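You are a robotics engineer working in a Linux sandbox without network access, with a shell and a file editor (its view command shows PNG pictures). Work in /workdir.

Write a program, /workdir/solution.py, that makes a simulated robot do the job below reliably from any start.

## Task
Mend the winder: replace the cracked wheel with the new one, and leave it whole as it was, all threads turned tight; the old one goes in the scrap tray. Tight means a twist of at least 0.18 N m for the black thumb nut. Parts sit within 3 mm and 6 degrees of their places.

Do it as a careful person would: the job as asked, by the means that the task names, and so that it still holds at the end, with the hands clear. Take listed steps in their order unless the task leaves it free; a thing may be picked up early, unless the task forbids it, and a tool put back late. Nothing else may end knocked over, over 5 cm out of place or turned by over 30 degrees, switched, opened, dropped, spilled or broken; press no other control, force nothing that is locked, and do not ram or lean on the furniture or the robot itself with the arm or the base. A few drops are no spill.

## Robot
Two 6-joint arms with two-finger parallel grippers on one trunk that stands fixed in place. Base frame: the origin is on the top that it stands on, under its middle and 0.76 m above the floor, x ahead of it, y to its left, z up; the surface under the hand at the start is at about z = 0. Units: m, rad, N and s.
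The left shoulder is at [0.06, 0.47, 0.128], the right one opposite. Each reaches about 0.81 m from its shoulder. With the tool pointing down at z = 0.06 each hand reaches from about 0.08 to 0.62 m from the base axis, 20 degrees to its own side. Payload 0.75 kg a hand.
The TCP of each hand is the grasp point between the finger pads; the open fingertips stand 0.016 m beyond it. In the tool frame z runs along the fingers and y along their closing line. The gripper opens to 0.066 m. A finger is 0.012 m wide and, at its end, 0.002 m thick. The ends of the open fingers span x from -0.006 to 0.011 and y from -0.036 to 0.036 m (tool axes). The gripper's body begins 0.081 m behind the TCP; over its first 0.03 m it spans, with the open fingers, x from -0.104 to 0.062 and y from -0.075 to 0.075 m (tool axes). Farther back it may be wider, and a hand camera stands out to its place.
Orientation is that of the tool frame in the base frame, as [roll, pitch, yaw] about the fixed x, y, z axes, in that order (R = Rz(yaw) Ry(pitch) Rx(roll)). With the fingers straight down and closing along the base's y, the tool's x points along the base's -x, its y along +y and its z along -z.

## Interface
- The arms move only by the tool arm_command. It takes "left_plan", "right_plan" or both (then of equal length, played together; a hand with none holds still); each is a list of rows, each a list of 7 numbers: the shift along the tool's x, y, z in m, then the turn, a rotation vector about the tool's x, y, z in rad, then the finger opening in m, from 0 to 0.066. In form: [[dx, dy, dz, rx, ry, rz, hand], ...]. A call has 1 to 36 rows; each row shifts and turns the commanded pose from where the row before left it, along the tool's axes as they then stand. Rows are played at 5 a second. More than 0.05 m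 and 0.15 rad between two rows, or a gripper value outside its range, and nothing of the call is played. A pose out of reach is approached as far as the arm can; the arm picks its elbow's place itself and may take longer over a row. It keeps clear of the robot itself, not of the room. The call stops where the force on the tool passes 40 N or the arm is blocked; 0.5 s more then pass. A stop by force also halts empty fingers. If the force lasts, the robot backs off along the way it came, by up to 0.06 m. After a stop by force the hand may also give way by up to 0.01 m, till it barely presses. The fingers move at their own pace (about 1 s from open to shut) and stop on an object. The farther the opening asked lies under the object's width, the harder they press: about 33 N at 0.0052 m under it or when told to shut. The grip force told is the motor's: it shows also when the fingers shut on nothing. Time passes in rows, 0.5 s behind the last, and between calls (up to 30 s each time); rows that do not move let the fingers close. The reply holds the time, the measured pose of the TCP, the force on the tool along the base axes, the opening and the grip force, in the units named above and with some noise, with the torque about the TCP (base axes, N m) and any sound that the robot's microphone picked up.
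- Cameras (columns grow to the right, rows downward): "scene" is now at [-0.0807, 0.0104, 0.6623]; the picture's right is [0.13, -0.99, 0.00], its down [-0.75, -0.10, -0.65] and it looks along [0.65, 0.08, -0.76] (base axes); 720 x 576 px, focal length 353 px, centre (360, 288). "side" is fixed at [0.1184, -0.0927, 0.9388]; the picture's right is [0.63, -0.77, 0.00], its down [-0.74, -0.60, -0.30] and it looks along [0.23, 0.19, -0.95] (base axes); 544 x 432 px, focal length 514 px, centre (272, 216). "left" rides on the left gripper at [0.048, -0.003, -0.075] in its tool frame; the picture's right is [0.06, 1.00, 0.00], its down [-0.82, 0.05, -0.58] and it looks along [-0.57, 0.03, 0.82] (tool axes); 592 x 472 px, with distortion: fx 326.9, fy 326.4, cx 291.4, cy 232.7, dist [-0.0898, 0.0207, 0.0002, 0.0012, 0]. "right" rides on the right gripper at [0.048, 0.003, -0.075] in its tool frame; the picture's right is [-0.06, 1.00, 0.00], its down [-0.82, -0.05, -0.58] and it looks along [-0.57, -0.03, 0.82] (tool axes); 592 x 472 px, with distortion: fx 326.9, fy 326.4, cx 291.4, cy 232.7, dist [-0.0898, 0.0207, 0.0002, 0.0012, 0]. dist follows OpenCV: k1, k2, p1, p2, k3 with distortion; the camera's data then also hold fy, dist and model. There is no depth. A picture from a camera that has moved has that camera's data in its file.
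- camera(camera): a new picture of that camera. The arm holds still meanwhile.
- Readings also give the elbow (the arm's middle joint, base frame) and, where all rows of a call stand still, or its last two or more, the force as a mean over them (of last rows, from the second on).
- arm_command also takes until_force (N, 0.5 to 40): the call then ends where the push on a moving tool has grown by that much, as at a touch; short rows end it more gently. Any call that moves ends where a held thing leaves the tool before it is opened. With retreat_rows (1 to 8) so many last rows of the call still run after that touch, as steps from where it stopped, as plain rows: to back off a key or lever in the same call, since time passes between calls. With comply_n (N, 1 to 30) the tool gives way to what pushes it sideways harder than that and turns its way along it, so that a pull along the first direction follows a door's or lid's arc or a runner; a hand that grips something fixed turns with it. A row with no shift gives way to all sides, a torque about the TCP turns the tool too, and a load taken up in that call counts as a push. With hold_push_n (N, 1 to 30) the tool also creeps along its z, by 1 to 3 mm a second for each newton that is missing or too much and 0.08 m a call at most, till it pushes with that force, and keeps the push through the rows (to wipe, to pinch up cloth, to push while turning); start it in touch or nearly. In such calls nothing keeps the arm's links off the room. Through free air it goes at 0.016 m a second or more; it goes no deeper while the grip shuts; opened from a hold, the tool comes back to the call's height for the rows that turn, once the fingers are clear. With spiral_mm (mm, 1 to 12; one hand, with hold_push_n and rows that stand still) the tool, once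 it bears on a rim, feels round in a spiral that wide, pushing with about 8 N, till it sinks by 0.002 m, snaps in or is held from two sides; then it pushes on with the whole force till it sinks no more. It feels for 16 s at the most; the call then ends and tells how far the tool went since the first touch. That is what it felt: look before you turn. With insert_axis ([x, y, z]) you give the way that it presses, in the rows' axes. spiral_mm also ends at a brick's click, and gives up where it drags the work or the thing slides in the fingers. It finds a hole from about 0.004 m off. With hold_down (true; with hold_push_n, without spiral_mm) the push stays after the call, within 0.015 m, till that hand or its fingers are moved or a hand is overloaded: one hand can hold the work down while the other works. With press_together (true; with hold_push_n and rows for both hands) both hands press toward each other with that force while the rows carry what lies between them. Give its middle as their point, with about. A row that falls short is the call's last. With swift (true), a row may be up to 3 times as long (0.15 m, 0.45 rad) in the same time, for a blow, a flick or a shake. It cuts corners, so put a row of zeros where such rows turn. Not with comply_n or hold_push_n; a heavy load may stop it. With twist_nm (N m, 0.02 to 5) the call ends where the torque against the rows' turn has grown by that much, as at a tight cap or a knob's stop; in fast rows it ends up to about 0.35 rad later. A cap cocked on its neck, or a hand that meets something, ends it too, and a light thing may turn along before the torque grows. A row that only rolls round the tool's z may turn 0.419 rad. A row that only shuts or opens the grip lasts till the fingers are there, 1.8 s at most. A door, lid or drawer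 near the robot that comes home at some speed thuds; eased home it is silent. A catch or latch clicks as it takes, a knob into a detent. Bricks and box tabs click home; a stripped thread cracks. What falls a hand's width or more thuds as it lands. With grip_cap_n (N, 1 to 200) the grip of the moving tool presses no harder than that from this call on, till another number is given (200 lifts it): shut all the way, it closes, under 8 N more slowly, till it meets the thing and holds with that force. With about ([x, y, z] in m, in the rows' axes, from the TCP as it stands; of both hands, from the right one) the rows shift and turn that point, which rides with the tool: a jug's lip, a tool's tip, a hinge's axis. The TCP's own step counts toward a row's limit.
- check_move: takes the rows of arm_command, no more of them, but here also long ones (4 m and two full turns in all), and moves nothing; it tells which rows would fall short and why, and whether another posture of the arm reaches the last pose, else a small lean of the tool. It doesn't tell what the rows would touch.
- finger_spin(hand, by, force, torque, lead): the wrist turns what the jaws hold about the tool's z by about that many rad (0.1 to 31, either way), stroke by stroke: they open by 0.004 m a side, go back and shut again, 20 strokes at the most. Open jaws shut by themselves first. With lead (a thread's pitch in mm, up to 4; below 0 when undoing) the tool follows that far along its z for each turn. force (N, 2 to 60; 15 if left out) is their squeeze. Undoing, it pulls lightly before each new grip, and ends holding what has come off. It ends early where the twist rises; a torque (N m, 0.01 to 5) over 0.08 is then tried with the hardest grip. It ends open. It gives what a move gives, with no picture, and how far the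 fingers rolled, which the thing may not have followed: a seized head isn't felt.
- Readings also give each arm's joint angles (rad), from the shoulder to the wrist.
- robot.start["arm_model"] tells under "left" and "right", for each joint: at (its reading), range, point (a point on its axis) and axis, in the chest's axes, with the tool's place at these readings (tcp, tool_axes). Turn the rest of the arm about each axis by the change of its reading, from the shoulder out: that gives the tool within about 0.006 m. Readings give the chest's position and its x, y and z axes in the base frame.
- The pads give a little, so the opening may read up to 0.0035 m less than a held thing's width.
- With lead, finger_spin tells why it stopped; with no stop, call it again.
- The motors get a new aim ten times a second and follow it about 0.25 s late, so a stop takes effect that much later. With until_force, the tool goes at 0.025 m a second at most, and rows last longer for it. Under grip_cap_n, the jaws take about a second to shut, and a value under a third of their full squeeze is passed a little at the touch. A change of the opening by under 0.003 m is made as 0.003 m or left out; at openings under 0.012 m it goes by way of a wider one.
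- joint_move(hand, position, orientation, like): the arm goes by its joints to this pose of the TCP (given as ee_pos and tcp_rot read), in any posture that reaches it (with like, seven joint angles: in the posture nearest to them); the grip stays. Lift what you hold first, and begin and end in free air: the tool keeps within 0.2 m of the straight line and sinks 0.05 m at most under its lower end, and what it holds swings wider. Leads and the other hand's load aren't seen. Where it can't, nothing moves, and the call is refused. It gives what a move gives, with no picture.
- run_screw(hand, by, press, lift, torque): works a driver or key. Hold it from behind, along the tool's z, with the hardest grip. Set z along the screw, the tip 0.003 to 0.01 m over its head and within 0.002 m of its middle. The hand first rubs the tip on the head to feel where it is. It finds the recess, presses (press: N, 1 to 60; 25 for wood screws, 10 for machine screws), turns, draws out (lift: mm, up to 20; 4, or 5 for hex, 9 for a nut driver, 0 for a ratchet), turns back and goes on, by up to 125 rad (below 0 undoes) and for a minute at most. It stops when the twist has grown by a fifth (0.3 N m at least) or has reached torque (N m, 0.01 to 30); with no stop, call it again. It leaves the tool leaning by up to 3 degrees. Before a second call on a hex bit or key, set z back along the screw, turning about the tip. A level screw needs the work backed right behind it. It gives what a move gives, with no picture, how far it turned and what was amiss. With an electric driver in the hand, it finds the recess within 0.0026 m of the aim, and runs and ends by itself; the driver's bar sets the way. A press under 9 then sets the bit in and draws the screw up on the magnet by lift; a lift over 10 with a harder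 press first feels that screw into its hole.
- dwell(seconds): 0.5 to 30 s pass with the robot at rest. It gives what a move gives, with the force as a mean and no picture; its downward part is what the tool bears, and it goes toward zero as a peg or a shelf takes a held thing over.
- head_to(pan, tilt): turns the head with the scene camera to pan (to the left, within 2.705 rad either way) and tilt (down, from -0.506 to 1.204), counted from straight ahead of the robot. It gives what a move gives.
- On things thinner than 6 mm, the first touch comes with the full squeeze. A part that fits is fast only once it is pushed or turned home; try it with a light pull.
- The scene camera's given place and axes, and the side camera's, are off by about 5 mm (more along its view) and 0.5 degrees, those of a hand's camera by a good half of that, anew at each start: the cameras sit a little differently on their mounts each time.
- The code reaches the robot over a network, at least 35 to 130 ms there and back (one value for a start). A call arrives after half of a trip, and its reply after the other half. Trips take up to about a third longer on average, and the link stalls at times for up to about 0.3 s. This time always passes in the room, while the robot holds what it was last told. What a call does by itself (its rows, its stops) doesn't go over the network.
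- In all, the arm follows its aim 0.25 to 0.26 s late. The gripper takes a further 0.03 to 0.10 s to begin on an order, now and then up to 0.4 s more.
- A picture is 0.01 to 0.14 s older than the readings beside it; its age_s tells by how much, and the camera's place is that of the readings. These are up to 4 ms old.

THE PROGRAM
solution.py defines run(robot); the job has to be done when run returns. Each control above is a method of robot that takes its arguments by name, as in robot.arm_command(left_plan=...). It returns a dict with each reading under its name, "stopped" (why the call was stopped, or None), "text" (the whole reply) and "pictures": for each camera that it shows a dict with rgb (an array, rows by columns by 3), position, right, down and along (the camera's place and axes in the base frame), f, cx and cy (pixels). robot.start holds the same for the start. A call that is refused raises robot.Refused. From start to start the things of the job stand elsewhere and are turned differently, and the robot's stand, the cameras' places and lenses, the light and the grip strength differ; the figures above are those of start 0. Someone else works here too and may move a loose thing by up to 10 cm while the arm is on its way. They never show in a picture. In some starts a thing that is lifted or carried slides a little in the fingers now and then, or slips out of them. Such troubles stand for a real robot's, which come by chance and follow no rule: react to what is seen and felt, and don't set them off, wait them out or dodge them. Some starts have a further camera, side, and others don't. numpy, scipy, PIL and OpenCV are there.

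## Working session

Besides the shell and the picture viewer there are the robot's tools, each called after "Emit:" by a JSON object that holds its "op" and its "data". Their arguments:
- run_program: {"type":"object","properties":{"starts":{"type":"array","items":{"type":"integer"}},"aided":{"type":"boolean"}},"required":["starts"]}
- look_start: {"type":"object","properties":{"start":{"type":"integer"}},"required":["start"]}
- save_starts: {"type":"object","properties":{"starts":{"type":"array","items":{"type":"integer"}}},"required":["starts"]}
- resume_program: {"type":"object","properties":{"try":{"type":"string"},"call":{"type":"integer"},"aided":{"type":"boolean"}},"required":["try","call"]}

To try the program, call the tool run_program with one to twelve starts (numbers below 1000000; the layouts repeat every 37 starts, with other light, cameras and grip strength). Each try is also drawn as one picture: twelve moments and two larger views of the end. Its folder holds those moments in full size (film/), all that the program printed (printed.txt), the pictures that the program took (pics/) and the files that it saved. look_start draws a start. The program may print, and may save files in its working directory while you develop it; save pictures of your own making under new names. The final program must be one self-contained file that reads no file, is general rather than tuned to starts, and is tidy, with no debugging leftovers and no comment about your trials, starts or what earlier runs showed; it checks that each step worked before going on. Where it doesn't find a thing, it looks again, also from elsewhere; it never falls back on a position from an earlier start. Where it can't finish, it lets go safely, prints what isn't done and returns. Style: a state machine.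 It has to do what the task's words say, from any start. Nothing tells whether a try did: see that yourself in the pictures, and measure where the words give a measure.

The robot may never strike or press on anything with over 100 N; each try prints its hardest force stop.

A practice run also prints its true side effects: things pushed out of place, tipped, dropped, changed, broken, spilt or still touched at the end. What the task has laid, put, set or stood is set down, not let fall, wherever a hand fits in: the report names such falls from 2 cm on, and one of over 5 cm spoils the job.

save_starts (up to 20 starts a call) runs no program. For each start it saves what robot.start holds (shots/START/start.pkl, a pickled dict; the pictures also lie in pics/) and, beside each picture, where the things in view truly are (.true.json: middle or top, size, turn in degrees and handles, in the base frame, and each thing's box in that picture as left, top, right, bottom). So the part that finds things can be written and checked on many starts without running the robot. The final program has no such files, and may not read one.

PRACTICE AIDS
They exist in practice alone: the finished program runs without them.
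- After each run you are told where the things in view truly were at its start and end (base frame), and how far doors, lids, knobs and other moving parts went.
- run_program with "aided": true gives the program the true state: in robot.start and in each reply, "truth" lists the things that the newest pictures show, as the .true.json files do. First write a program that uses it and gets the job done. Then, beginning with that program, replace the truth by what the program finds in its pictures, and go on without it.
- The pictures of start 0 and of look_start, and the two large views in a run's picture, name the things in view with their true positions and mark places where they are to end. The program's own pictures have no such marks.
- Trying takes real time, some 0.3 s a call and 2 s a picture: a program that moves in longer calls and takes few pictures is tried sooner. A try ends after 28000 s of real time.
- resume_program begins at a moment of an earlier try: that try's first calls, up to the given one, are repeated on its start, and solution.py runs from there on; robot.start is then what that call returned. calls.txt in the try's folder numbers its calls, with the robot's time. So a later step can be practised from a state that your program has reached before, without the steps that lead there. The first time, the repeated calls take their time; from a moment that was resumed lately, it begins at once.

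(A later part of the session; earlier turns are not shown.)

```bash
cd /workdir; grep -v -E '^(right|chest|head|left_elbow)' runs/006*/printed.txt | cut -c1-700 | head -70
```

```text
  fingers 0.95 [-0.39  0.05  4.23]
 pic 3 share 0.8 294 jump [ 2.22 -5.98 -0.59] [1.86 1.04 0.37] tool [-13.42   6.02 169.98] tilt [-1.45  1.21 -0.02]
  fingers 1.0 [-0.4   0.1   4.27]
 pic 5 share 0.91 272 jump [ 0.31 -0.82 -0.19] [-0.51  0.01  0.05] tool [ -0.18  -1.24 132.76] tilt [0.69 0.19 0.  ]
  fingers 0.98 [-0.43  0.53  4.31]
 pic 7 share 0.98 369 jump [0.39 0.17 0.06] [-0.   -0.07  0.02] tool [ 20.26  -1.13 128.33] tilt [-0.31 -0.51  0.  ]
 pic 11 share 0.94 307 jump [0.67 0.16 0.31] [-0.07 -0.04  0.01] tool [ 40.42   0.17 101.99] tilt [-0.27  0.04 -0.  ]
line_up True 7 [[ -1.25 -12.24   4.21   3.88  -4.11  -1.19]
 [  2.72  26.17  10.92   2.97   5.02   4.61]]
 pic 19 share 0.93 284 jump [0.59 0.12 0.21] [-0.08  0.    0.03] tool [41.06 -1.13 96.29] tilt [-1.56 -0.77  0.01]
sink 59.53280999915404
 pic 21 share 0.96 216 jump [ 0.1   0.08 -0.04] [-0.03  0.01  0.02] tool [40.11  0.04 76.07] tilt [-0.07  0.15 -0.  ]
gap 25.9
 pic 24 share 0.97 222 jump [0.21 0.1  0.07] [-0.03  0.02  0.03] tool [39.9  -0.33 75.02] tilt [-0.12  0.3  -0.  ]
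t: 94.1
left_ee_pos: [0.3603, 0.0045, 0.1131]
left_tcp_rot: [3.115, 0.039, -2.088]
left_contact_force: [-4.3, 7.5, -3.8]
left_ft_torque: [-0.19, -0.03, -0.01]
left_finger_gap: 0.0657
left_finger_force: 0.0
left_joint angles: [1.005, 0.843, 0.0, 0.628, -0.021, 1.71, 2.058]
stopped: the force on the tool changed by as much as was asked; the commanded pose is now the measured one
fingers rolled: -1.257
strokes: 3
  fingers 0.94 [-0.38  0.49  4.29]
 pic 26 share 0.76 171 jump [-0.11 -0.34  0.49] [ 0.16 -0.13  0.04] tool [ 42.43  -1.5  112.69] tilt [ 0.75 -0.66 -0.  ]
[array([274.,   0.,  67.]), array([356.,   1.,  67.])]
t: 97.2
left_ee_pos: [0.3603, 0.0043, 0.1137]
left_tcp_rot: [3.117, 0.038, -2.082]
left_contact_force: [1.1, -0.7, -0.3]
left_mean force: [0.61, -0.95, -0.47]
left_ft_torque: [0.01, 0.03, 0.0]
left_finger_gap: 0.0
left_finger_force: 26.1
left_joint angles: [1.005, 0.843, 0.0, 0.628, -0.021, 1.71, 2.063]
fingers rolled: 0.0
strokes: 0
stopped: the jaws are shut, and hold nothing
 pic 28 share 0.87 138 jump [0.09 0.11 0.08] [ 0.07 -0.1  -0.  ] tool [ 42.3   -1.69 113.19] tilt [ 0.6  -0.72 -0.  ]
[array([274.,   0.,  67.]), array([356.,   1.,  67.])]
 pic 30 share 0.94 162 jump [0.24 0.26 0.25] [ 0.07 -0.06  0.02] tool [ 42.54  -2.4  135.04] tilt [ 0.34 -0.72 -0.  ]
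[array([274.,   0.,  67.]), array([356.,   1.,  67.])] 0.0
```

```bash
cd /workdir; cut -c1-200 runs/006*/calls.txt | sed -n 20,30p; ls runs/006*/film
```

```text
20 30.9 s arm_command
21 31.0 s camera
22 32.2 s arm_command
23 33.2 s arm_command
24 33.3 s camera
25 94.1 s finger_spin
26 94.2 s camera
27 97.2 s finger_spin
28 97.3 s camera
29 98.3 s arm_command
30 98.4 s camera
00_0s.png
01_6s.png
02_6s.png
03_13s.png
04_20s.png
05_20s.png
06_25s.png
07_25s.png
08_31s.png
09_94s.png
10_94s.png
11_98s.png
```

View /workdir/runs/006_start0/film.png

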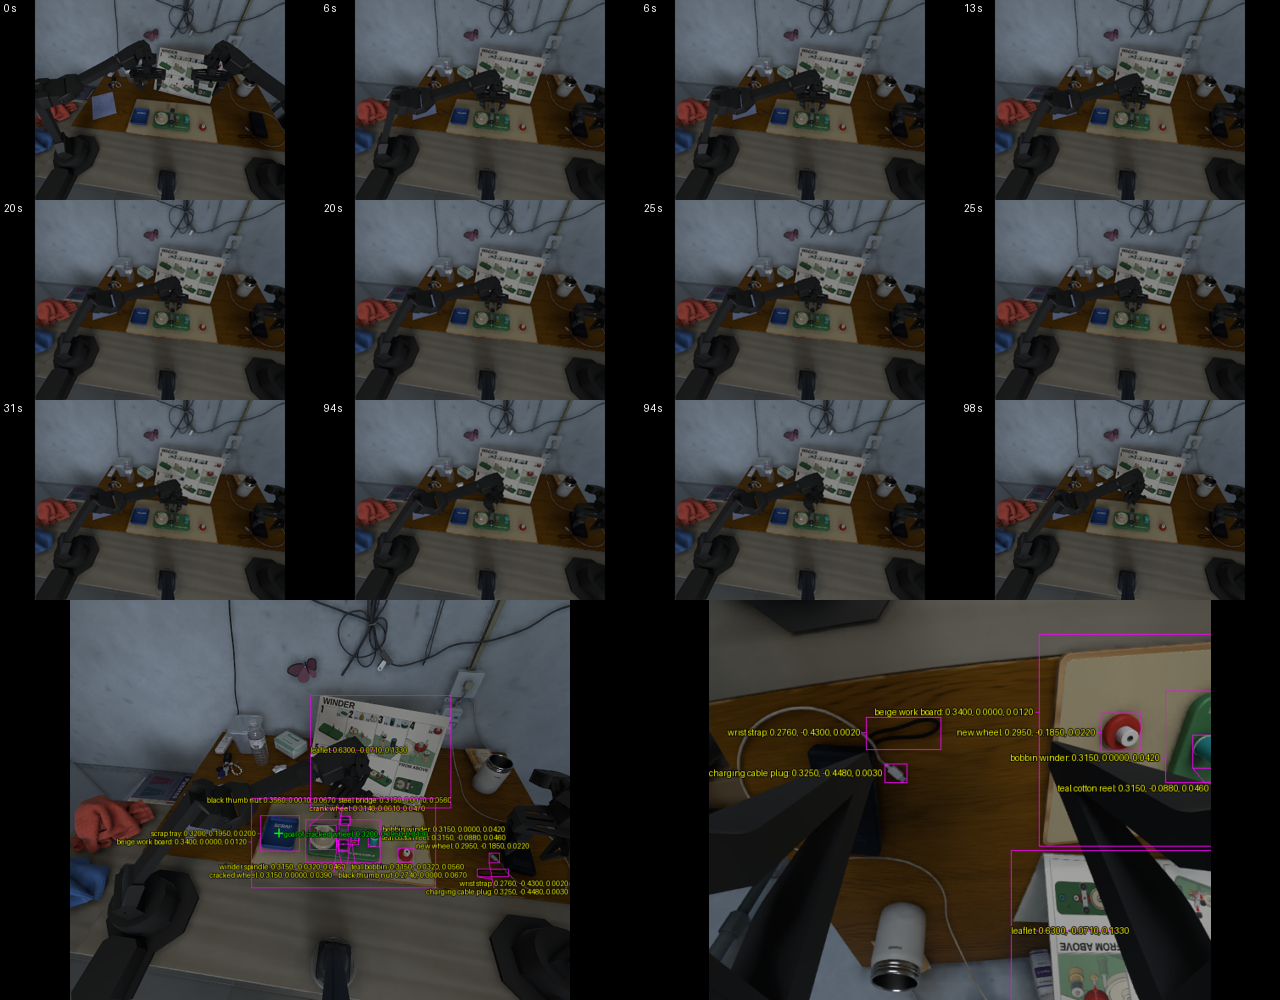

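```bash
cd /workdir; ls; ls src dev runs; wc -l src/* dev/*.py; cat src/a_geom.py src/b_model.py
```

```text
dev
pics
runs
shots
solution.py
src
start0
dev:
a.png
an1.py
an2.py
an3.py
an4.py
ba.py
e1.py
e2.py
e3.py
e4.py
fing.py
fits.pkl
grid.py
lib0.py
m1.png
mont.py
par.json
tab.py
tail0.py
vis.py

runs:
003_start0
004_start6
005_start3
006_start0

src:
a_geom.py
b_model.py
c_vision.py
d_arm.py
   69 src/a_geom.py
   64 src/b_model.py
  185 src/c_vision.py
  252 src/d_arm.py
   14 dev/an1.py
    8 dev/an2.py
   30 dev/an3.py
   17 dev/an4.py
   67 dev/ba.py
   20 dev/e1.py
   22 dev/e2.py
   17 dev/e3.py
   42 dev/e4.py
   48 dev/fing.py
   15 dev/grid.py
   93 dev/lib0.py
   11 dev/mont.py
   12 dev/tab.py
   13 dev/tail0.py
  101 dev/vis.py
 1100 total
"""Replace the cracked wheel of the bobbin winder.

Lengths are millimetres. Places are kept in the winder's frame: the origin lies on the table
under the wheel's axle, x runs along the bridge, y toward the crank wheel and z up.
"""
import math

import cv2
import numpy as np
from numpy.linalg import inv, norm
from scipy.spatial.transform import Rotation


class Trouble(Exception):
    """A step did not work."""


# ---------------------------------------------------------------- poses

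def pose(shift=(0, 0, 0), turn=(0, 0, 0)):
    T = np.eye(4)
    T[:3, :3] = cv2.Rodrigues(np.array(turn, float))[0]
    T[:3, 3] = shift
    return T


def turn_of(T):
    return Rotation.from_matrix(T[:3, :3]).as_rotvec()


def log(T):
    return np.r_[T[:3, 3], turn_of(T)]


def apply(T, points):
    return np.asarray(points, float) @ T[:3, :3].T + T[:3, 3]


def level(x, y, z, yaw=0.0):
    return pose((x, y, z), (0, 0, yaw))


def raised(T, by):
    return level(0, 0, by) @ T


def yaw_of(T):
    return math.atan2(-T[0, 1], T[1, 1])


def tilt_of(T):
    return math.acos(min(1.0, abs(T[2, 2])))


def wrap(angle, period=2 * math.pi):
    return (angle + period / 2) % period - period / 2


def nearest_rotation(columns):
    U, _, V = np.linalg.svd(np.array(columns, float).T)
    return U @ V


def spread(*sigmas):
    return np.diag(np.hstack(sigmas).astype(float) ** 2)


DOWN = np.diag([-1.0, 1.0, -1.0, 1.0])


# ---------------------------------------------------------------- shapes

COLOURS = dict(green=(39, 74, 47), beige=(88, 86, 69), cream=(114, 115, 101), steel=(72, 78, 84),
               brass=(80, 58, 12), teal=(17, 78, 84), white=(140, 146, 146), black=(27, 29, 31),
               brown=(52, 38, 30), blue=(15, 36, 76), red=(92, 25, 18), wood=(78, 60, 40))


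class Solid:
    """An upright prism: a rectangle of half sides `half`, rounded out by r."""

    def __init__(self, colour, at, z, r, half=(0, 0), bevel=0.0, foot=0.0, traced=True):
        self.colour, self.at, self.z, self.r, self.half = COLOURS[colour], at, z, r, half
        self.traced = traced
        angle = (np.arange(64) + 0.5) * math.pi / 32
        ring = np.c_[np.cos(angle), np.sin(angle)]
        rings = ((z[0], r - foot), (z[0] + foot, r), (z[1] - bevel, r), (z[1], r - bevel))
        self.points = np.vstack([np.c_[at + np.sign(ring) * half + radius * ring, np.full(64, h)]
                                 for h, radius in rings])

    def depth(self, origin, rays):
        """Where each ray first meets the solid (inf where it misses)."""
        slices = np.linspace(self.z[1], self.z[0], 2 + int((self.z[1] - self.z[0]) / 2.5))
        t = (slices[:, None] - origin[2]) / rays[:, 2]
        x, y = (np.maximum(np.abs(origin[i] + t * rays[:, i] - self.at[i]) - self.half[i], 0)
                for i in (0, 1))
        return np.where((x * x + y * y < self.r ** 2) & (t > 0), t, np.inf).min(0)


O = (0, 0)
BOARD_Z = 9.0
STUD_X = 41.0
BOARD = [Solid('beige', (25, 0), (0, BOARD_Z), 8, (116, 246), traced=False),
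         *[Solid('wood', (115, y), (BOARD_Z, 23), 1, (18, 3), traced=False) for y in (-30, 30)]]
WINDER = [
    Solid('green', O, (13, 23.2), 19.2, (35.8, 90.8), bevel=3),
    Solid('cream', (0, 60.9), (24.7, 37.8), 40, bevel=1.2, foot=1.2),
    Solid('brown', (2, 91), (37, 67), 8, traced=False),
    Solid('brass', (0, -32.9), (26, 39.5), 12, bevel=1, traced=False),
    Solid('brass', (0, -32.9), (39, 50), 6, traced=False),
    Solid('teal', (0, -32.9), (50, 60.5), 10, traced=False),
    Solid('steel', (0, -32.9), (61, 62), 10.15),
    Solid('teal', (0, -88), (26, 64), 12.4, traced=False),
    Solid('white', (0, -88), (64.2, 65.75), 12.45),
    Solid('teal', (0, -88), (65.75, 65.85), 11),
    Solid('white', (0, -88), (65.85, 65.95), 4.9),
    *[Solid('green', (x, 0), (23, 52), 8, traced=False) for x in (-STUD_X, STUD_X)],
    *[Solid('steel', (x, 0), (52, 73), 3, traced=False) for x in (-STUD_X, STUD_X)],
    Solid('steel', O, (23, 57), 2.5, traced=False)]
NUT = [Solid('black', O, (4.2, 14.2), 13.47, bevel=0.8)]
BRIDGE = [Solid('steel', O, (0, 7.5), 9.9, (43.5, 0), bevel=0.5)]
TRAY = [Solid('blue', O, (0, 22), 8, (47, 42))]


def wheel(colour):
    return [Solid(colour, O, (0, 11), 20, bevel=1, foot=1), Solid('white', O, (11, 25), 9, bevel=0.5),
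            Solid('black', O, (25, 25.1), 3.1)]


# One finger's outline toward the hand camera, in the tool frame, from the pad's plane outward.
FINGER = np.array([(19, 28, -39), (13.3, 14.9, -10), (7.94, 2.55, 17.3), (7.94, 0, 17.3),
                   (-1.82, 0, 17.3), (-10.7, 2.2, -10), (-20, 4.5, -39)])
TIP = 16.5
```

```bash
cd /workdir; cat src/c_vision.py src/d_arm.py
```

```text
# ---------------------------------------------------------------- pictures

class View:
    """A picture with its lens."""

    def __init__(self, picture):
        self.rgb = picture['rgb'].astype(np.float32)
        self.f = np.array([picture['f'], picture.get('fy', picture['f'])])
        self.centre = np.array([picture['cx'], picture['cy']])
        self.dist = np.array(picture.get('dist', np.zeros(5)), float)
        self.place = pose(np.array(picture['position']) * 1000)
        self.place[:3, :3] = nearest_rotation([picture[k] for k in ('right', 'down', 'along')])
        self.free = np.ones(self.rgb.shape[:2], np.uint8)

    def pixels(self, points):
        x, y = (points[:, :2] / np.maximum(points[:, 2:], 1e-3)).T
        k1, k2, p1, p2, k3 = self.dist
        r = np.minimum(x * x + y * y, 2.5)
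        gain = 1 + r * (k1 + r * (k2 + r * k3))
        return np.c_[x * gain + 2 * p1 * x * y + p2 * (r + 2 * x * x),
                     y * gain + 2 * p2 * x * y + p1 * (r + 2 * y * y)] * self.f + self.centre

    def rays(self, pixels):
        rays = np.c_[(pixels - self.centre) / self.f, np.ones(len(pixels))]
        for _ in range(5):
            rays[:, :2] += (pixels - self.pixels(rays)) / self.f
        return rays

    def usable(self, pixels):
        height, width = self.free.shape
        u, v = np.moveaxis(np.round(pixels).astype(int), -1, 0)
        inside = (u >= 2) & (v >= 2) & (u < width - 2) & (v < height - 2)
        return inside & (self.free[np.clip(v, 0, height - 1), np.clip(u, 0, width - 1)] > 0)

    def colours(self, pixels, image=None):
        grid = pixels.reshape(len(pixels), -1, 2).astype(np.float32)
        out = cv2.remap(self.rgb if image is None else image, grid, None, cv2.INTER_LINEAR,
                        borderMode=cv2.BORDER_REPLICATE)
        return out.reshape(pixels.shape[:-1] + (3,))

    def mask_fingers(self, tool, gap):
        """Leave the fingers out of all later searches; `tool` is their pose before the camera."""
        height, width = self.free.shape
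        for side in (1, -1):
            rim = self.pixels(apply(tool, (FINGER[1:6] + (0, gap / 2, 0)) * (1, side, 1)))
            border = width * (0.5 + side)
            out, down = rim[0] - rim[1], rim[-1] - rim[-2]
            shoulder = rim[1] + out * (216 - rim[1, 1]) / out[1]
            polygon = [(border, 216), shoulder, *rim[1:], rim[-1] + down * height / down[1], (border, height)]
            cv2.fillPoly(self.free, [np.round(polygon).astype(np.int32)], 0)
        self.free = cv2.erode(self.free, np.ones((3, 3), np.uint8))


class Edges:
    """Points on a body's outline with their pixels, outward normals and expected colour step."""

    def __init__(self, points, pixels, normals, steps):
        self.points, self.pixels, self.normals = points, pixels, normals
        steps = steps - 0.8 * steps.mean(1, keepdims=True)
        self.steps = steps / norm(steps, axis=1, keepdims=True)

    def __len__(self):
        return len(self.points)

    def search(self, view, reach):
        """How far along each normal the step lies, and how strong it is."""
        along = np.arange(-reach - 3, reach + 3.01, 0.5)
        across = self.normals[:, ::-1] * (-1, 1)
        grid = (self.pixels[:, None, None] + along[:, None, None] * self.normals[:, None, None]
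                + np.array([-1.5, 0, 1.5])[:, None] * across[:, None, None])
        profile = np.einsum('nsc,nc->ns', view.colours(grid).mean(2), self.steps)
        x = np.arange(-6, 7) / 2
        kernel = -x * np.exp(-x * x / 2)
        slope = np.lib.stride_tricks.sliding_window_view(profile, 13, axis=1) @ kernel
        slope *= view.usable(grid[:, 6:-6, 1]) * 2 / np.abs(kernel).sum()
        along = along[6:-6]
        best = (slope * np.exp(-0.3 * (along / reach) ** 2)).argmax(1)
        j = np.clip(best, 1, len(along) - 2)
        a, b, c = (slope[np.arange(len(j)), j + k] for k in (-1, 0, 1))
        return along[j] + np.clip((a - c) / np.minimum(a - 2 * b + c, -1e-6) / 4, -0.5, 0.5), b * (j == best)


def trace(view, T, points, tangents):
    pixels = view.pixels(apply(T, points))
    way = view.pixels(apply(T, points + 0.01 * tangents / norm(tangents, axis=1, keepdims=True))) - pixels
    return pixels, way[:, ::-1] * (1, -1) / np.maximum(norm(way, axis=1, keepdims=True), 1e-9)


def outline(view, solids, T, others, spacing=4.0):
    """The visible silhouette of `solids` at pose T before the camera, among (solids, pose) pairs."""
    owner, points, tangents = [np.zeros(0, int)], [np.zeros((0, 3))], [np.zeros((0, 3))]
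    for k, solid in enumerate(solids):
        seen = apply(T, solid.points)
        if not solid.traced or seen[:, 2].min() < 10:
            continue
        flat = seen[:, :2] / seen[:, 2:] * view.f
        a = cv2.convexHull(flat.astype(np.float32), returnPoints=False)[:, 0]
        b = np.roll(a, -1)
        length = np.r_[0, np.cumsum(norm(flat[b] - flat[a], axis=1))]
        count = int(np.clip(length[-1] / spacing, 12, 400))
        at = (np.arange(count) + 0.5) * length[-1] / count
        i = np.searchsorted(length, at) - 1
        way = solid.points[b[i]] - solid.points[a[i]]
        owner.append(np.full(count, k))
        points.append(solid.points[a[i]] + way * ((at - length[i]) / np.diff(length)[i])[:, None])
        tangents.append(way)
    owner, points, tangents = np.hstack(owner), np.vstack(points), np.vstack(tangents)
    pixels, normals = trace(view, T, points, tangents)
    seen = apply(T, points)
    keep = (view.usable(pixels + 3 * normals) & view.usable(pixels - 3 * normals)
            & (np.abs(seen[:, :2]).max(1) < 1.3 * seen[:, 2]))
    owner, points, pixels, normals, depth = (v[keep] for v in (owner, points, pixels, normals, seen[:, 2]))
    n = np.arange(len(owner))
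    rays = view.rays(np.vstack([pixels - 2 * normals, pixels + 3 * normals]))
    hits, colours = [], []
    for group, place in [(solids, T), *others]:
        eye = inv(place)
        hits += [solid.depth(eye[:3, 3], rays @ eye[:3, :3].T) for solid in group]
        colours += [solid.colour for solid in group]
    hits = np.array(hits)
    hits[owner, n] = np.minimum(hits[owner, n], depth + 0.5)
    hits[owner, n + len(n)] = np.inf
    inner, outer = hits.argmin(0).reshape(2, -1)
    behind = hits.min(0)[len(n):]
    steps = np.array(colours, float)[inner] - np.array(colours, float)[outer]
    keep = (inner == owner) & np.isfinite(behind) & (behind > depth - 2.5) & (np.abs(steps).max(1) > 15)
    return Edges(points[keep], pixels[keep], normals[keep], steps[keep])


def finger_edges(view, T, gap):
    points, tangents = [], []
    for side in (1, -1):
        rim = (FINGER + (0, gap / 2, 0)) * (1, side, 1)
        for k, first, count in ((1, 0.3, 20), (3, 0.2, 8), (4, 0.1, 14)):
            way = rim[k + 1] - rim[k]
            points.append(rim[k] + np.linspace(first, 0.85, count)[:, None] * way)
            tangents.append(np.tile(-side * way, (count, 1)))
    points = np.vstack(points)
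    return Edges(points, *trace(view, T, points, np.vstack(tangents)), -np.ones((len(points), 3)))


class Fit:
    """A body's pose before the camera, drawn from a guess onto the edges in the picture."""

    def __init__(self, view, edges_at, guess, doubt, reaches, start=None):
        self.pose, self.doubt, self.share, self.count = guess if start is None else start, doubt, 0.0, 0
        prior = inv(doubt)
        for reach in reaches:
            edges = edges_at(self.pose)
            if len(edges) < 10:
                self.share, self.count = 0.0, 0
                return
            offset, strength = edges.search(view, reach)
            found = edges.pixels + offset[:, None] * edges.normals
            trust = np.clip(strength / 6, 0, 1) ** 2 * (strength > 2) / 1.5 ** 2
            for k in range(6):
                seen = apply(self.pose, edges.points)
                pixels = view.pixels(seen)
                slope = np.stack([((view.pixels(seen + 0.01 * axis) - pixels) * edges.normals).sum(1) / 0.01
                                  for axis in np.eye(3)], 1) @ self.pose[:3, :3]
                J = np.c_[slope, np.cross(edges.points, slope)]
                miss = ((found - pixels) * edges.normals).sum(1)
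                weight = trust / (1 + (miss / max(0.8, reach * 0.65 ** k)) ** 2) ** 2
                self.doubt = inv(J.T @ (J * weight[:, None]) + prior)
                step = self.doubt @ (J.T @ (weight * miss) + prior @ log(inv(self.pose) @ guess))
                self.pose = self.pose @ pose(step[:3], step[3:])
            self.good = (np.abs(miss) < 1.2) & (strength > 2)
            self.edges, self.count, self.share = edges, int(self.good.sum()), self.good.mean()


def best_shift(view, edges, reach):
    """The turn of the camera that lays the edges best onto the picture, within `reach` pixels."""
    if len(edges) < 10:
        return np.eye(4)
    soft = cv2.GaussianBlur(view.rgb, (0, 0), 2)
    steps = np.arange(-reach, reach + 1, 3.0)
    shifts = np.stack(np.meshgrid(steps, steps), -1).reshape(-1, 2)
    inner, outer = ((edges.pixels + k * edges.normals)[:, None] + shifts for k in (-4, 4))
    score = np.einsum('nsc,nc->ns', view.colours(inner, soft) - view.colours(outer, soft), edges.steps)
    score = np.clip(score, -15, 15) * view.usable(inner) * view.usable(outer)
    middle = np.median(edges.pixels, 0)
    rays = view.rays(np.array([middle, middle + shifts[score.sum(0).argmax()]]))
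    return pose(turn=np.cross(*(rays / norm(rays, axis=1, keepdims=True))))


# ---------------------------------------------------------------- arms

JOINTS = [0, 1, 3, 4, 5, 6]
SHOULDER, ROLL = 1, 5


class Chain:
    """An arm's kinematics as its motors read them, in the base frame."""

    def __init__(self, start, side):
        model = start['arm_model'][side]
        chest = np.array(start['chest position']) * 1000
        self.rest = np.array(model['at'])[JOINTS]
        self.limits = np.array(model['range'])[JOINTS]
        self.points = np.array(model['point'])[JOINTS] * 1000 + chest
        self.axes = np.array(model['axis'])[JOINTS]
        self.axes /= norm(self.axes, axis=1, keepdims=True)
        self.tool = pose(np.array(model['tcp']) * 1000 + chest)
        self.tool[:3, :3] = nearest_rotation(model['tool_axes'])

    def forward(self, q):
        """The tool's pose and its Jacobian."""
        T, points, axes = np.eye(4), [], []
        for point, axis, angle in zip(self.points, self.axes, q - self.rest):
            points.append(apply(T, point))
            axes.append(T[:3, :3] @ axis)
            joint = pose(turn=axis * angle)
            joint[:3, 3] = point - joint[:3, :3] @ point
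            T = T @ joint
        T = T @ self.tool
        return T, np.vstack([np.cross(axes, T[:3, 3] - points).T, np.array(axes).T])

    def inverse(self, goal, q):
        q = np.array(q, float)
        scale = np.array([1, 1, 1, 200, 200, 200.0])
        for _ in range(40):
            T, J = self.forward(q)
            miss = np.r_[goal[:3, 3] - T[:3, 3], turn_of(goal @ inv(T))] * scale
            if norm(miss) < 0.005:
                return q
            J = J * scale[:, None]
            step = np.linalg.solve(J.T @ J + 4 * np.eye(6), J.T @ miss)
            q += step * min(1, 0.3 / np.abs(step).max())
        raise Trouble('a pose is out of reach')


class Arm:
    """An arm that learns where its tool truly is and how its joints stick.

    `errors` holds the joints' zero offsets, the camera's offset on its mount, the winder's place
    in the base frame and a remainder that is only valid near the present posture.
    """
    OFFSETS, MOUNT, WINDER, LOCAL = slice(0, 6), slice(6, 12), slice(12, 16), slice(16, 22)
    LOCAL_DOUBT = spread([0.5] * 3, [0.002] * 3)

    def __init__(self, robot, side):
        self.robot, self.side, self.chain = robot, side, Chain(robot.start, side)
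        self.errors = np.zeros(22)
        self.doubt = spread([0.02, 0.015, 0.02, 0.05, 0.05, 0.05], [3] * 3, [0.005] * 3,
                            [12, 12, 2, 0.04], np.sqrt(np.diag(self.LOCAL_DOUBT)))
        self.q = None
        self.read(robot.start)
        self.aim = self.q.copy()
        self.opening = self.gap
        self.mount = inv(self.chain.forward(self.q)[0]) @ View(robot.start['pictures'][side]).place
        self.friction = np.array([[0, 2], [-11, 22], [2, 5], [2, 2], [0, 3], [0, 2]]) * 1e-3
        self.friction_doubt = np.array([spread(0.005, 0.003)] * 6)

    # ---- where the tool is

    def read(self, reply):
        self.reply = reply
        self.gap = reply[self.side + '_finger_gap'] * 1000
        q = np.array(reply[self.side + '_joint angles'])[JOINTS]
        T, J = self.chain.forward(q)
        turn = Rotation.from_euler('xyz', reply[self.side + '_tcp_rot']) * Rotation.from_matrix(T[:3, :3]).inv()
        miss = np.r_[np.array(reply[self.side + '_ee_pos']) * 1000 - T[:3, 3], turn.as_rotvec()]
        weight = 1 / np.array([0.12] * 3 + [0.001] * 3)
        q += np.linalg.lstsq(np.vstack([J * weight[:, None], np.eye(6) / 0.0005]),
                             np.r_[miss * weight, np.zeros(6)], rcond=None)[0]
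        if self.q is not None:
            travel = np.abs(q - self.q) @ [1, 1, 0.5, 0.5, 0.5, 0.1]
            self.forget(math.exp(-0.05 - travel / 0.3))
        self.q = q

    def forget(self, keep):
        self.errors[self.LOCAL] *= keep
        self.doubt[self.LOCAL] *= keep
        self.doubt[:, self.LOCAL] *= keep
        self.doubt[self.LOCAL, self.LOCAL] += (1 - keep ** 2) * self.LOCAL_DOUBT

    def tool(self, q=None, errors=None):
        e = self.errors if errors is None else errors
        T = self.chain.forward((self.q if q is None else q) + e[self.OFFSETS])[0]
        T[:3, :3] = pose(turn=e[self.LOCAL][3:])[:3, :3] @ T[:3, :3]
        T[:3, 3] += e[self.LOCAL][:3]
        return inv(level(*e[self.WINDER])) @ T

    def lens(self, errors=None):
        """The camera's pose in the tool frame."""
        e = (self.errors if errors is None else errors)[self.MOUNT]
        return self.mount @ pose(e[:3], e[3:])

    def eye(self, errors=None):
        return self.tool(errors=errors) @ self.lens(errors)

    def joints_for(self, goal, near=None):
        e = self.errors
        T = level(*e[self.WINDER]) @ goal
        T[:3, :3] = pose(turn=-e[self.LOCAL][3:])[:3, :3] @ T[:3, :3]
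        T[:3, 3] -= e[self.LOCAL][:3]
        return self.chain.inverse(T, (self.q if near is None else near) + e[self.OFFSETS]) - e[self.OFFSETS]

    def expect(self, model):
        """The pose that `model` makes of the errors, its Jacobian and its covariance."""
        T = model(self.errors)
        G = np.stack([log(inv(T) @ model(self.errors + 1e-4 * axis)) / 1e-4 for axis in np.eye(22)], 1)
        return T, G, G @ self.doubt @ G.T

    def learn(self, expected, fit):
        T, G, S = expected
        gain = self.doubt @ G.T @ inv(S)
        self.errors = self.errors + gain @ log(inv(T) @ fit.pose)
        self.doubt = self.doubt - gain @ (S - fit.doubt) @ gain.T
        self.doubt = (self.doubt + self.doubt.T) / 2

    def picture(self):
        return View(self.robot.camera(camera=self.side)['pictures'][self.side])

    # ---- moving

    def play(self, aims, rest=1, pace=25.0, **options):
        """Command the joints through `aims`, as rows of the tool."""
        rows, T = [], self.chain.forward(self.aim)[0]
        for aim in aims:
            goal = self.chain.forward(aim)[0]
            step = log(inv(T) @ goal)
            n = max(1, math.ceil(norm(step[:3]) / pace), math.ceil(norm(step[3:]) / 0.14))
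            rows += [[*(step[:3] / n @ pose(turn=step[3:] * k / n)[:3, :3] / 1000), *(step[3:] / n)]
                     for k in range(n)]
            T, self.aim = goal, np.array(aim)
        rows = [[*map(float, row), self.opening / 1000] for row in rows + [[0] * 6] * rest]
        for k in range(0, len(rows), 36):
            self.read(self.robot.arm_command(**{self.side + '_plan': rows[k:k + 36]}, **options))
            if self.reply['stopped']:
                self.lose_aim()
                raise Trouble(f"the {self.side} arm was stopped: {self.reply['stopped']}")

    def lose_aim(self):
        """After a call that moved the command in its own way."""
        self.aim = self.q + self.friction[:, 0]
        self.friction_doubt[:, 0, 0] += (self.friction[:, 1] + 0.005) ** 2

    def follow(self, path, free=True, **options):
        """Lead the joints along `path`, each ahead by its friction; in free air, learn that friction."""
        aims, way, before = [], np.zeros(6), self.q
        for q in path:
            moving = np.abs(q - before) > 3e-4
            way = np.where(moving, np.sign(q - before), way)
            before = np.where(moving, q, before)
            aims.append(q + self.friction[:, 0] + way * self.friction[:, 1])
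        start = self.q if len(path) < 2 else np.where(np.abs(path[-1] - path[-2]) > 0.004, path[-2], self.q)
        self.play(aims, **options)
        for j in range(6):
            P = self.friction_doubt[j]
            P += spread(0.0007 + 0.01 * min(0.3, abs(path[-1][j] - start[j])), 0.0004)
            if free and way[j]:
                h = np.array([1, way[j]])
                surprise = self.aim[j] - self.q[j] - h @ self.friction[j]
                if (self.q[j] - start[j]) * way[j] > 0.002 or surprise * way[j] > 0:
                    gain = P @ h / (h @ P @ h + 0.0015 ** 2)
                    self.friction[j] += gain * surprise
                    P -= np.outer(gain, h @ P)

    def line(self, goal, step=20.0):
        """Joint positions along the straight line to `goal`, rolling the way the wrist can."""
        T = self.tool()
        turn = wrap(yaw_of(goal) - yaw_of(T))
        straight = self.joints_for(pose(goal[:3, 3]) @ pose(turn=turn_of(T)))
        sense = (self.tool(straight + np.eye(6)[ROLL] * 0.01) @ inv(self.tool(straight)))[1, 0] > 0
        if abs(straight[ROLL] + (turn if sense else -turn)) > self.chain.limits[ROLL, 1] - 0.1:
            turn -= math.copysign(2 * math.pi, turn)
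        lean = turn_of(inv(level(0, 0, 0, turn) @ T) @ goal)
        shift = goal[:3, 3] - T[:3, 3]
        n = max(1, math.ceil(norm(shift) / step), math.ceil((abs(turn) + norm(lean)) / 0.12))
        path = [self.q]
        for k in np.arange(1, n + 1) / n:
            between = level(0, 0, 0, k * turn) @ T @ pose(turn=k * lean)
            between[:3, 3] = T[:3, 3] + k * shift
            path.append(self.joints_for(between, path[-1]))
        return path[1:]

    def move(self, goal, step=20.0, free=True, **options):
        self.follow(self.line(goal, step), free, **options)

    def reach(self, goal, within=2.0, tries=4, step=20.0):
        for _ in range(tries):
            self.move(goal, step)
            if norm(self.tool()[:3, 3] - goal[:3, 3]) < within:
                return

    def grip(self, opening):
        self.opening = opening
        self.play([], rest=1)
        self.play([], rest=2)

    def swing(self, point, z):
        """The joints after the shoulder alone has brought `point` of the tool to the height z."""
        q, nudge = self.q.copy(), np.eye(6)[SHOULDER] * 1e-3
        for _ in range(4):
            now = apply(self.tool(q), point)[2]
            q += nudge * (z - now) / (apply(self.tool(q + nudge), point)[2] - now)
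        return q

    def line_up(self, goal, point, height, within=0.4):
        """Stop `height` over `goal`, so that the shoulder alone takes `point` of the tool onto it.

        Sticking joints cannot make small steps, so a joint that is off is drawn back and sent anew.
        """
        target = apply(goal, point)
        wanted = self.joints_for(goal)
        nudge = np.eye(6)[SHOULDER] * 1e-3
        wanted += nudge * height / (apply(self.tool(wanted + nudge), point)[2] - target[2])
        if np.abs(wanted - self.q).max() > 0.03:
            self.move(self.tool(wanted), step=10)
        for _ in range(25):
            q = self.swing(point, target[2])
            T = self.tool(q)
            miss = (target - apply(T, point))[:2]
            off = wanted - self.q
            coarse = np.abs(off) > [0.004, 1, 0.008, 0.014, 0.016, 0.007]
            coarse[SHOULDER] = abs(apply(self.tool(), point)[2] - target[2] - height) > 2.5
            if not coarse.any() and norm(miss) < within:
                return True
            if not coarse.any():
                J = np.stack([apply(self.tool(q + np.eye(6)[j] * 1e-3), point) - apply(T, point)
                              for j in (3, 4)], 1) / 1e-3
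                off[3:5] = np.linalg.lstsq(J[:2], miss, rcond=None)[0]
                coarse[3:5] = np.abs(off[3:5]) * norm(J[:2], axis=0) > within * 0.6
            end = self.q + off * coarse
            run_up = np.where(coarse & (np.abs(off) < 0.012), end - 0.016 * np.sign(off), (self.q + end) / 2)
            self.follow([run_up, run_up, (run_up + end) / 2, end])
        return False

    def sink(self, point, z, press=0.0):
        """Lower `point` of the tool to z with the shoulder alone; `press` aims that much lower."""
        end = self.swing(point, z - press)
        n = max(2, math.ceil(abs(end[SHOULDER] - self.q[SHOULDER]) / 0.006))
        self.follow([self.q + (end - self.q) * k / n for k in range(1, n + 1)], free=not press, rest=2)
        return apply(self.tool(), point)[2]
```

```bash
cd /workdir; cat dev/tail0.py dev/e4.py; cat runs/006_start0/printed.txt | tail -60; cat runs/006_start0/calls.txt | tail -30
```

```text
import pickle
np.set_printoptions(precision=2, suppress=True, linewidth=200)
class Rec:
    def __init__(s, robot): s.r=robot; s.start=robot.start; s.Refused=robot.Refused; s.log=[]; s.truth=robot.start.get('truth'); s.notes=[]
    def __getattr__(s, n):
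        def f(**k):
            r=getattr(s.r,n)(**k); s.log.append((n,k,r)); s.truth=r.get('truth',s.truth); return r
        return f
    def save(s): pickle.dump((s.start,s.log,s.notes),open('log.pkl','wb'))
def true(robot, name, near=None):
    T=[np.array(t['centre'])*1000 for t in robot.truth if t['name']==name and 'centre' in t]
    return T
def look(arm, things, wide=False, tag=''):
    view=arm.picture(); 
    if arm.gap>60:
        ex=arm.expect(lambda e: inv(arm.lens(e)))
        f=Fit(view,lambda T: finger_edges(view,T,arm.gap),ex[0],ex[2]+spread([.1]*3,[.001]*3),(20,8,4,2.5) if wide else (4,2.5))
        if f.share>.5: arm.learn((ex[0],ex[1],ex[2]+spread([.1]*3,[.001]*3)),f)
        print('  fingers',round(f.share,2),arm.errors[6:9])
    view.mask_fingers(inv(arm.lens()),arm.gap)
    ex=arm.expect(lambda e: inv(arm.eye(e)))
    at=lambda T,sp=4: outline(view,WINDER,T,[(BOARD,T)]+[(s,T@p) for s,p in things],sp)
    start=best_shift(view,at(ex[0],8),60)@ex[0] if wide else None
    f=Fit(view,at,ex[0],ex[2],(12,8,4,2.5) if wide else (8,4,2.5),start)
    before=arm.tool()
    if f.share>.5: arm.learn(ex,f)
    d=log(inv(before)@arm.tool())
    print(tag,'pic',len(arm.robot.log),'share',round(f.share,2),f.count,'jump',d[:3],np.degrees(d[3:]),'tool',arm.tool()[:3,3],'tilt',np.degrees(turn_of(level(0,0,0,-yaw_of(arm.tool()))@arm.tool()@DOWN)))
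    arm.robot.notes.append((len(arm.robot.log),arm.eye(),arm.lens(),arm.gap))
    return view
def run(robot):
    R=Rec(robot)
    try:
        L=Arm(R,'left'); B=Arm(R,'right')
        W=true(R,'bobbin winder')[0]
        for a in (L,B): a.errors[12:14]=W[:2]
        B.move(level(220-W[0],-360-W[1],220)@DOWN)
        things=[(NUT,level(41,0,60)),(NUT,level(-41,0,60)),(BRIDGE,level(0,0,52)),(wheel('brown'),level(0,0,26))]
        L.move(level(-10,10,170)@DOWN); look(L,things,True)
        L.move(level(0,0,135,-1.5)@DOWN); look(L,things,True)
        L.move(level(20,0,125)@DOWN); look(L,things)
        L.grip(40)
        goal=level(41,0,62.5+TIP)@DOWN; tip=(0,0,TIP)
        L.reach(raised(goal,22)); look(L,things)
        n=len(R.log); ok=L.line_up(goal,tip,17); print('line_up',ok,len(R.log)-n,L.friction.T*1000); look(L,things)
        print('sink',L.sink(tip,62.5)); look(L,things)
        L.grip(0); print('gap',L.gap); look(L,things)
        for i in range(4):
            r=R.finger_spin(hand='left',by=-31,force=30,lead=-1.0); print(r['text']); L.read(r); L.lose_aim(); L.opening=L.gap
            look(L,things); print(true(R,'black thumb nut'))
            if L.gap<29: break
        L.opening=0
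        L.move(raised(L.tool(),20)); look(L,things[1:]); print(true(R,'black thumb nut'),L.gap)
    finally: R.save()
 pic 19 share 0.93 284 jump [0.59 0.12 0.21] [-0.08  0.    0.03] tool [41.06 -1.13 96.29] tilt [-1.56 -0.77  0.01]
sink 59.53280999915404
 pic 21 share 0.96 216 jump [ 0.1   0.08 -0.04] [-0.03  0.01  0.02] tool [40.11  0.04 76.07] tilt [-0.07  0.15 -0.  ]
gap 25.9
 pic 24 share 0.97 222 jump [0.21 0.1  0.07] [-0.03  0.02  0.03] tool [39.9  -0.33 75.02] tilt [-0.12  0.3  -0.  ]
t: 94.1
left_ee_pos: [0.3603, 0.0045, 0.1131]
left_tcp_rot: [3.115, 0.039, -2.088]
left_contact_force: [-4.3, 7.5, -3.8]
left_ft_torque: [-0.19, -0.03, -0.01]
left_finger_gap: 0.0657
left_finger_force: 0.0
left_joint angles: [1.005, 0.843, 0.0, 0.628, -0.021, 1.71, 2.058]
left_elbow: [0.201, 0.2469, 0.283]
right_ee_pos: [0.2145, -0.3624, 0.2246]
right_tcp_rot: [3.113, 0.021, 3.14]
right_contact_force: [-0.4, 0.4, 0.2]
right_ft_torque: [0.01, -0.01, 0.01]
right_finger_gap: 0.066
right_finger_force: 0.0
right_joint angles: [0.595, -0.592, 0.0, 2.115, 0.012, 1.585, 0.597]
right_elbow: [-0.0379, -0.5359, 0.4101]
chest position: [0.0001, 0.0, 0.128]
chest axes: [[1.0, 0.0, 0.0], [0.0, 1.0, 0.0], [0.0, 0.0, 1.0]]
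head pan, tilt: [0.129, 0.86]
stopped: the force on the tool changed by as much as was asked; the commanded pose is now the measured one
fingers rolled: -1.257
strokes: 3
  fingers 0.94 [-0.38  0.49  4.29]
 pic 26 share 0.76 171 jump [-0.11 -0.34  0.49] [ 0.16 -0.13  0.04] tool [ 42.43  -1.5  112.69] tilt [ 0.75 -0.66 -0.  ]
[array([274.,   0.,  67.]), array([356.,   1.,  67.])]
t: 97.2
left_ee_pos: [0.3603, 0.0043, 0.1137]
left_tcp_rot: [3.117, 0.038, -2.082]
left_contact_force: [1.1, -0.7, -0.3]
left_mean force: [0.61, -0.95, -0.47]
left_ft_torque: [0.01, 0.03, 0.0]
left_finger_gap: 0.0
left_finger_force: 26.1
left_joint angles: [1.005, 0.843, 0.0, 0.628, -0.021, 1.71, 2.063]
left_elbow: [0.201, 0.2469, 0.283]
right_ee_pos: [0.2145, -0.3624, 0.2247]
right_tcp_rot: [3.113, 0.021, 3.14]
right_contact_force: [0.6, -0.4, -0.7]
right_mean force: [0.51, 0.32, 0.18]
right_ft_torque: [0.03, -0.02, -0.02]
right_finger_gap: 0.066
right_finger_force: 0.0
right_joint angles: [0.595, -0.592, 0.0, 2.115, 0.012, 1.585, 0.597]
right_elbow: [-0.0379, -0.5359, 0.4101]
chest position: [0.0001, 0.0, 0.128]
chest axes: [[1.0, 0.0, 0.0], [0.0, 1.0, 0.0], [0.0, 0.0, 1.0]]
head pan, tilt: [0.129, 0.86]
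fingers rolled: 0.0
strokes: 0
stopped: the jaws are shut, and hold nothing
 pic 28 share 0.87 138 jump [0.09 0.11 0.08] [ 0.07 -0.1  -0.  ] tool [ 42.3   -1.69 113.19] tilt [ 0.6  -0.72 -0.  ]
[array([274.,   0.,  67.]), array([356.,   1.,  67.])]
 pic 30 share 0.94 162 jump [0.24 0.26 0.25] [ 0.07 -0.06  0.02] tool [ 42.54  -2.4  135.04] tilt [ 0.34 -0.72 -0.  ]
[array([274.,   0.,  67.]), array([356.,   1.,  67.])] 0.0
1 3.6 s arm_command
2 6.0 s arm_command
3 6.1 s camera
4 9.8 s arm_command
5 9.9 s camera
6 13.4 s arm_command
7 13.5 s camera
8 14.8 s arm_command
9 15.7 s arm_command
10 16.9 s arm_command
11 17.0 s camera
12 18.1 s arm_command
13 20.1 s arm_command
14 21.7 s arm_command
15 23.5 s arm_command
16 25.4 s arm_command
17 27.0 s arm_command
18 28.6 s arm_command
19 28.7 s camera
20 30.9 s arm_command
21 31.0 s camera
22 32.2 s arm_command
23 33.2 s arm_command
24 33.3 s camera
25 94.1 s finger_spin
26 94.2 s camera
27 97.2 s finger_spin
28 97.3 s camera
29 98.3 s arm_command
30 98.4 s camera
```

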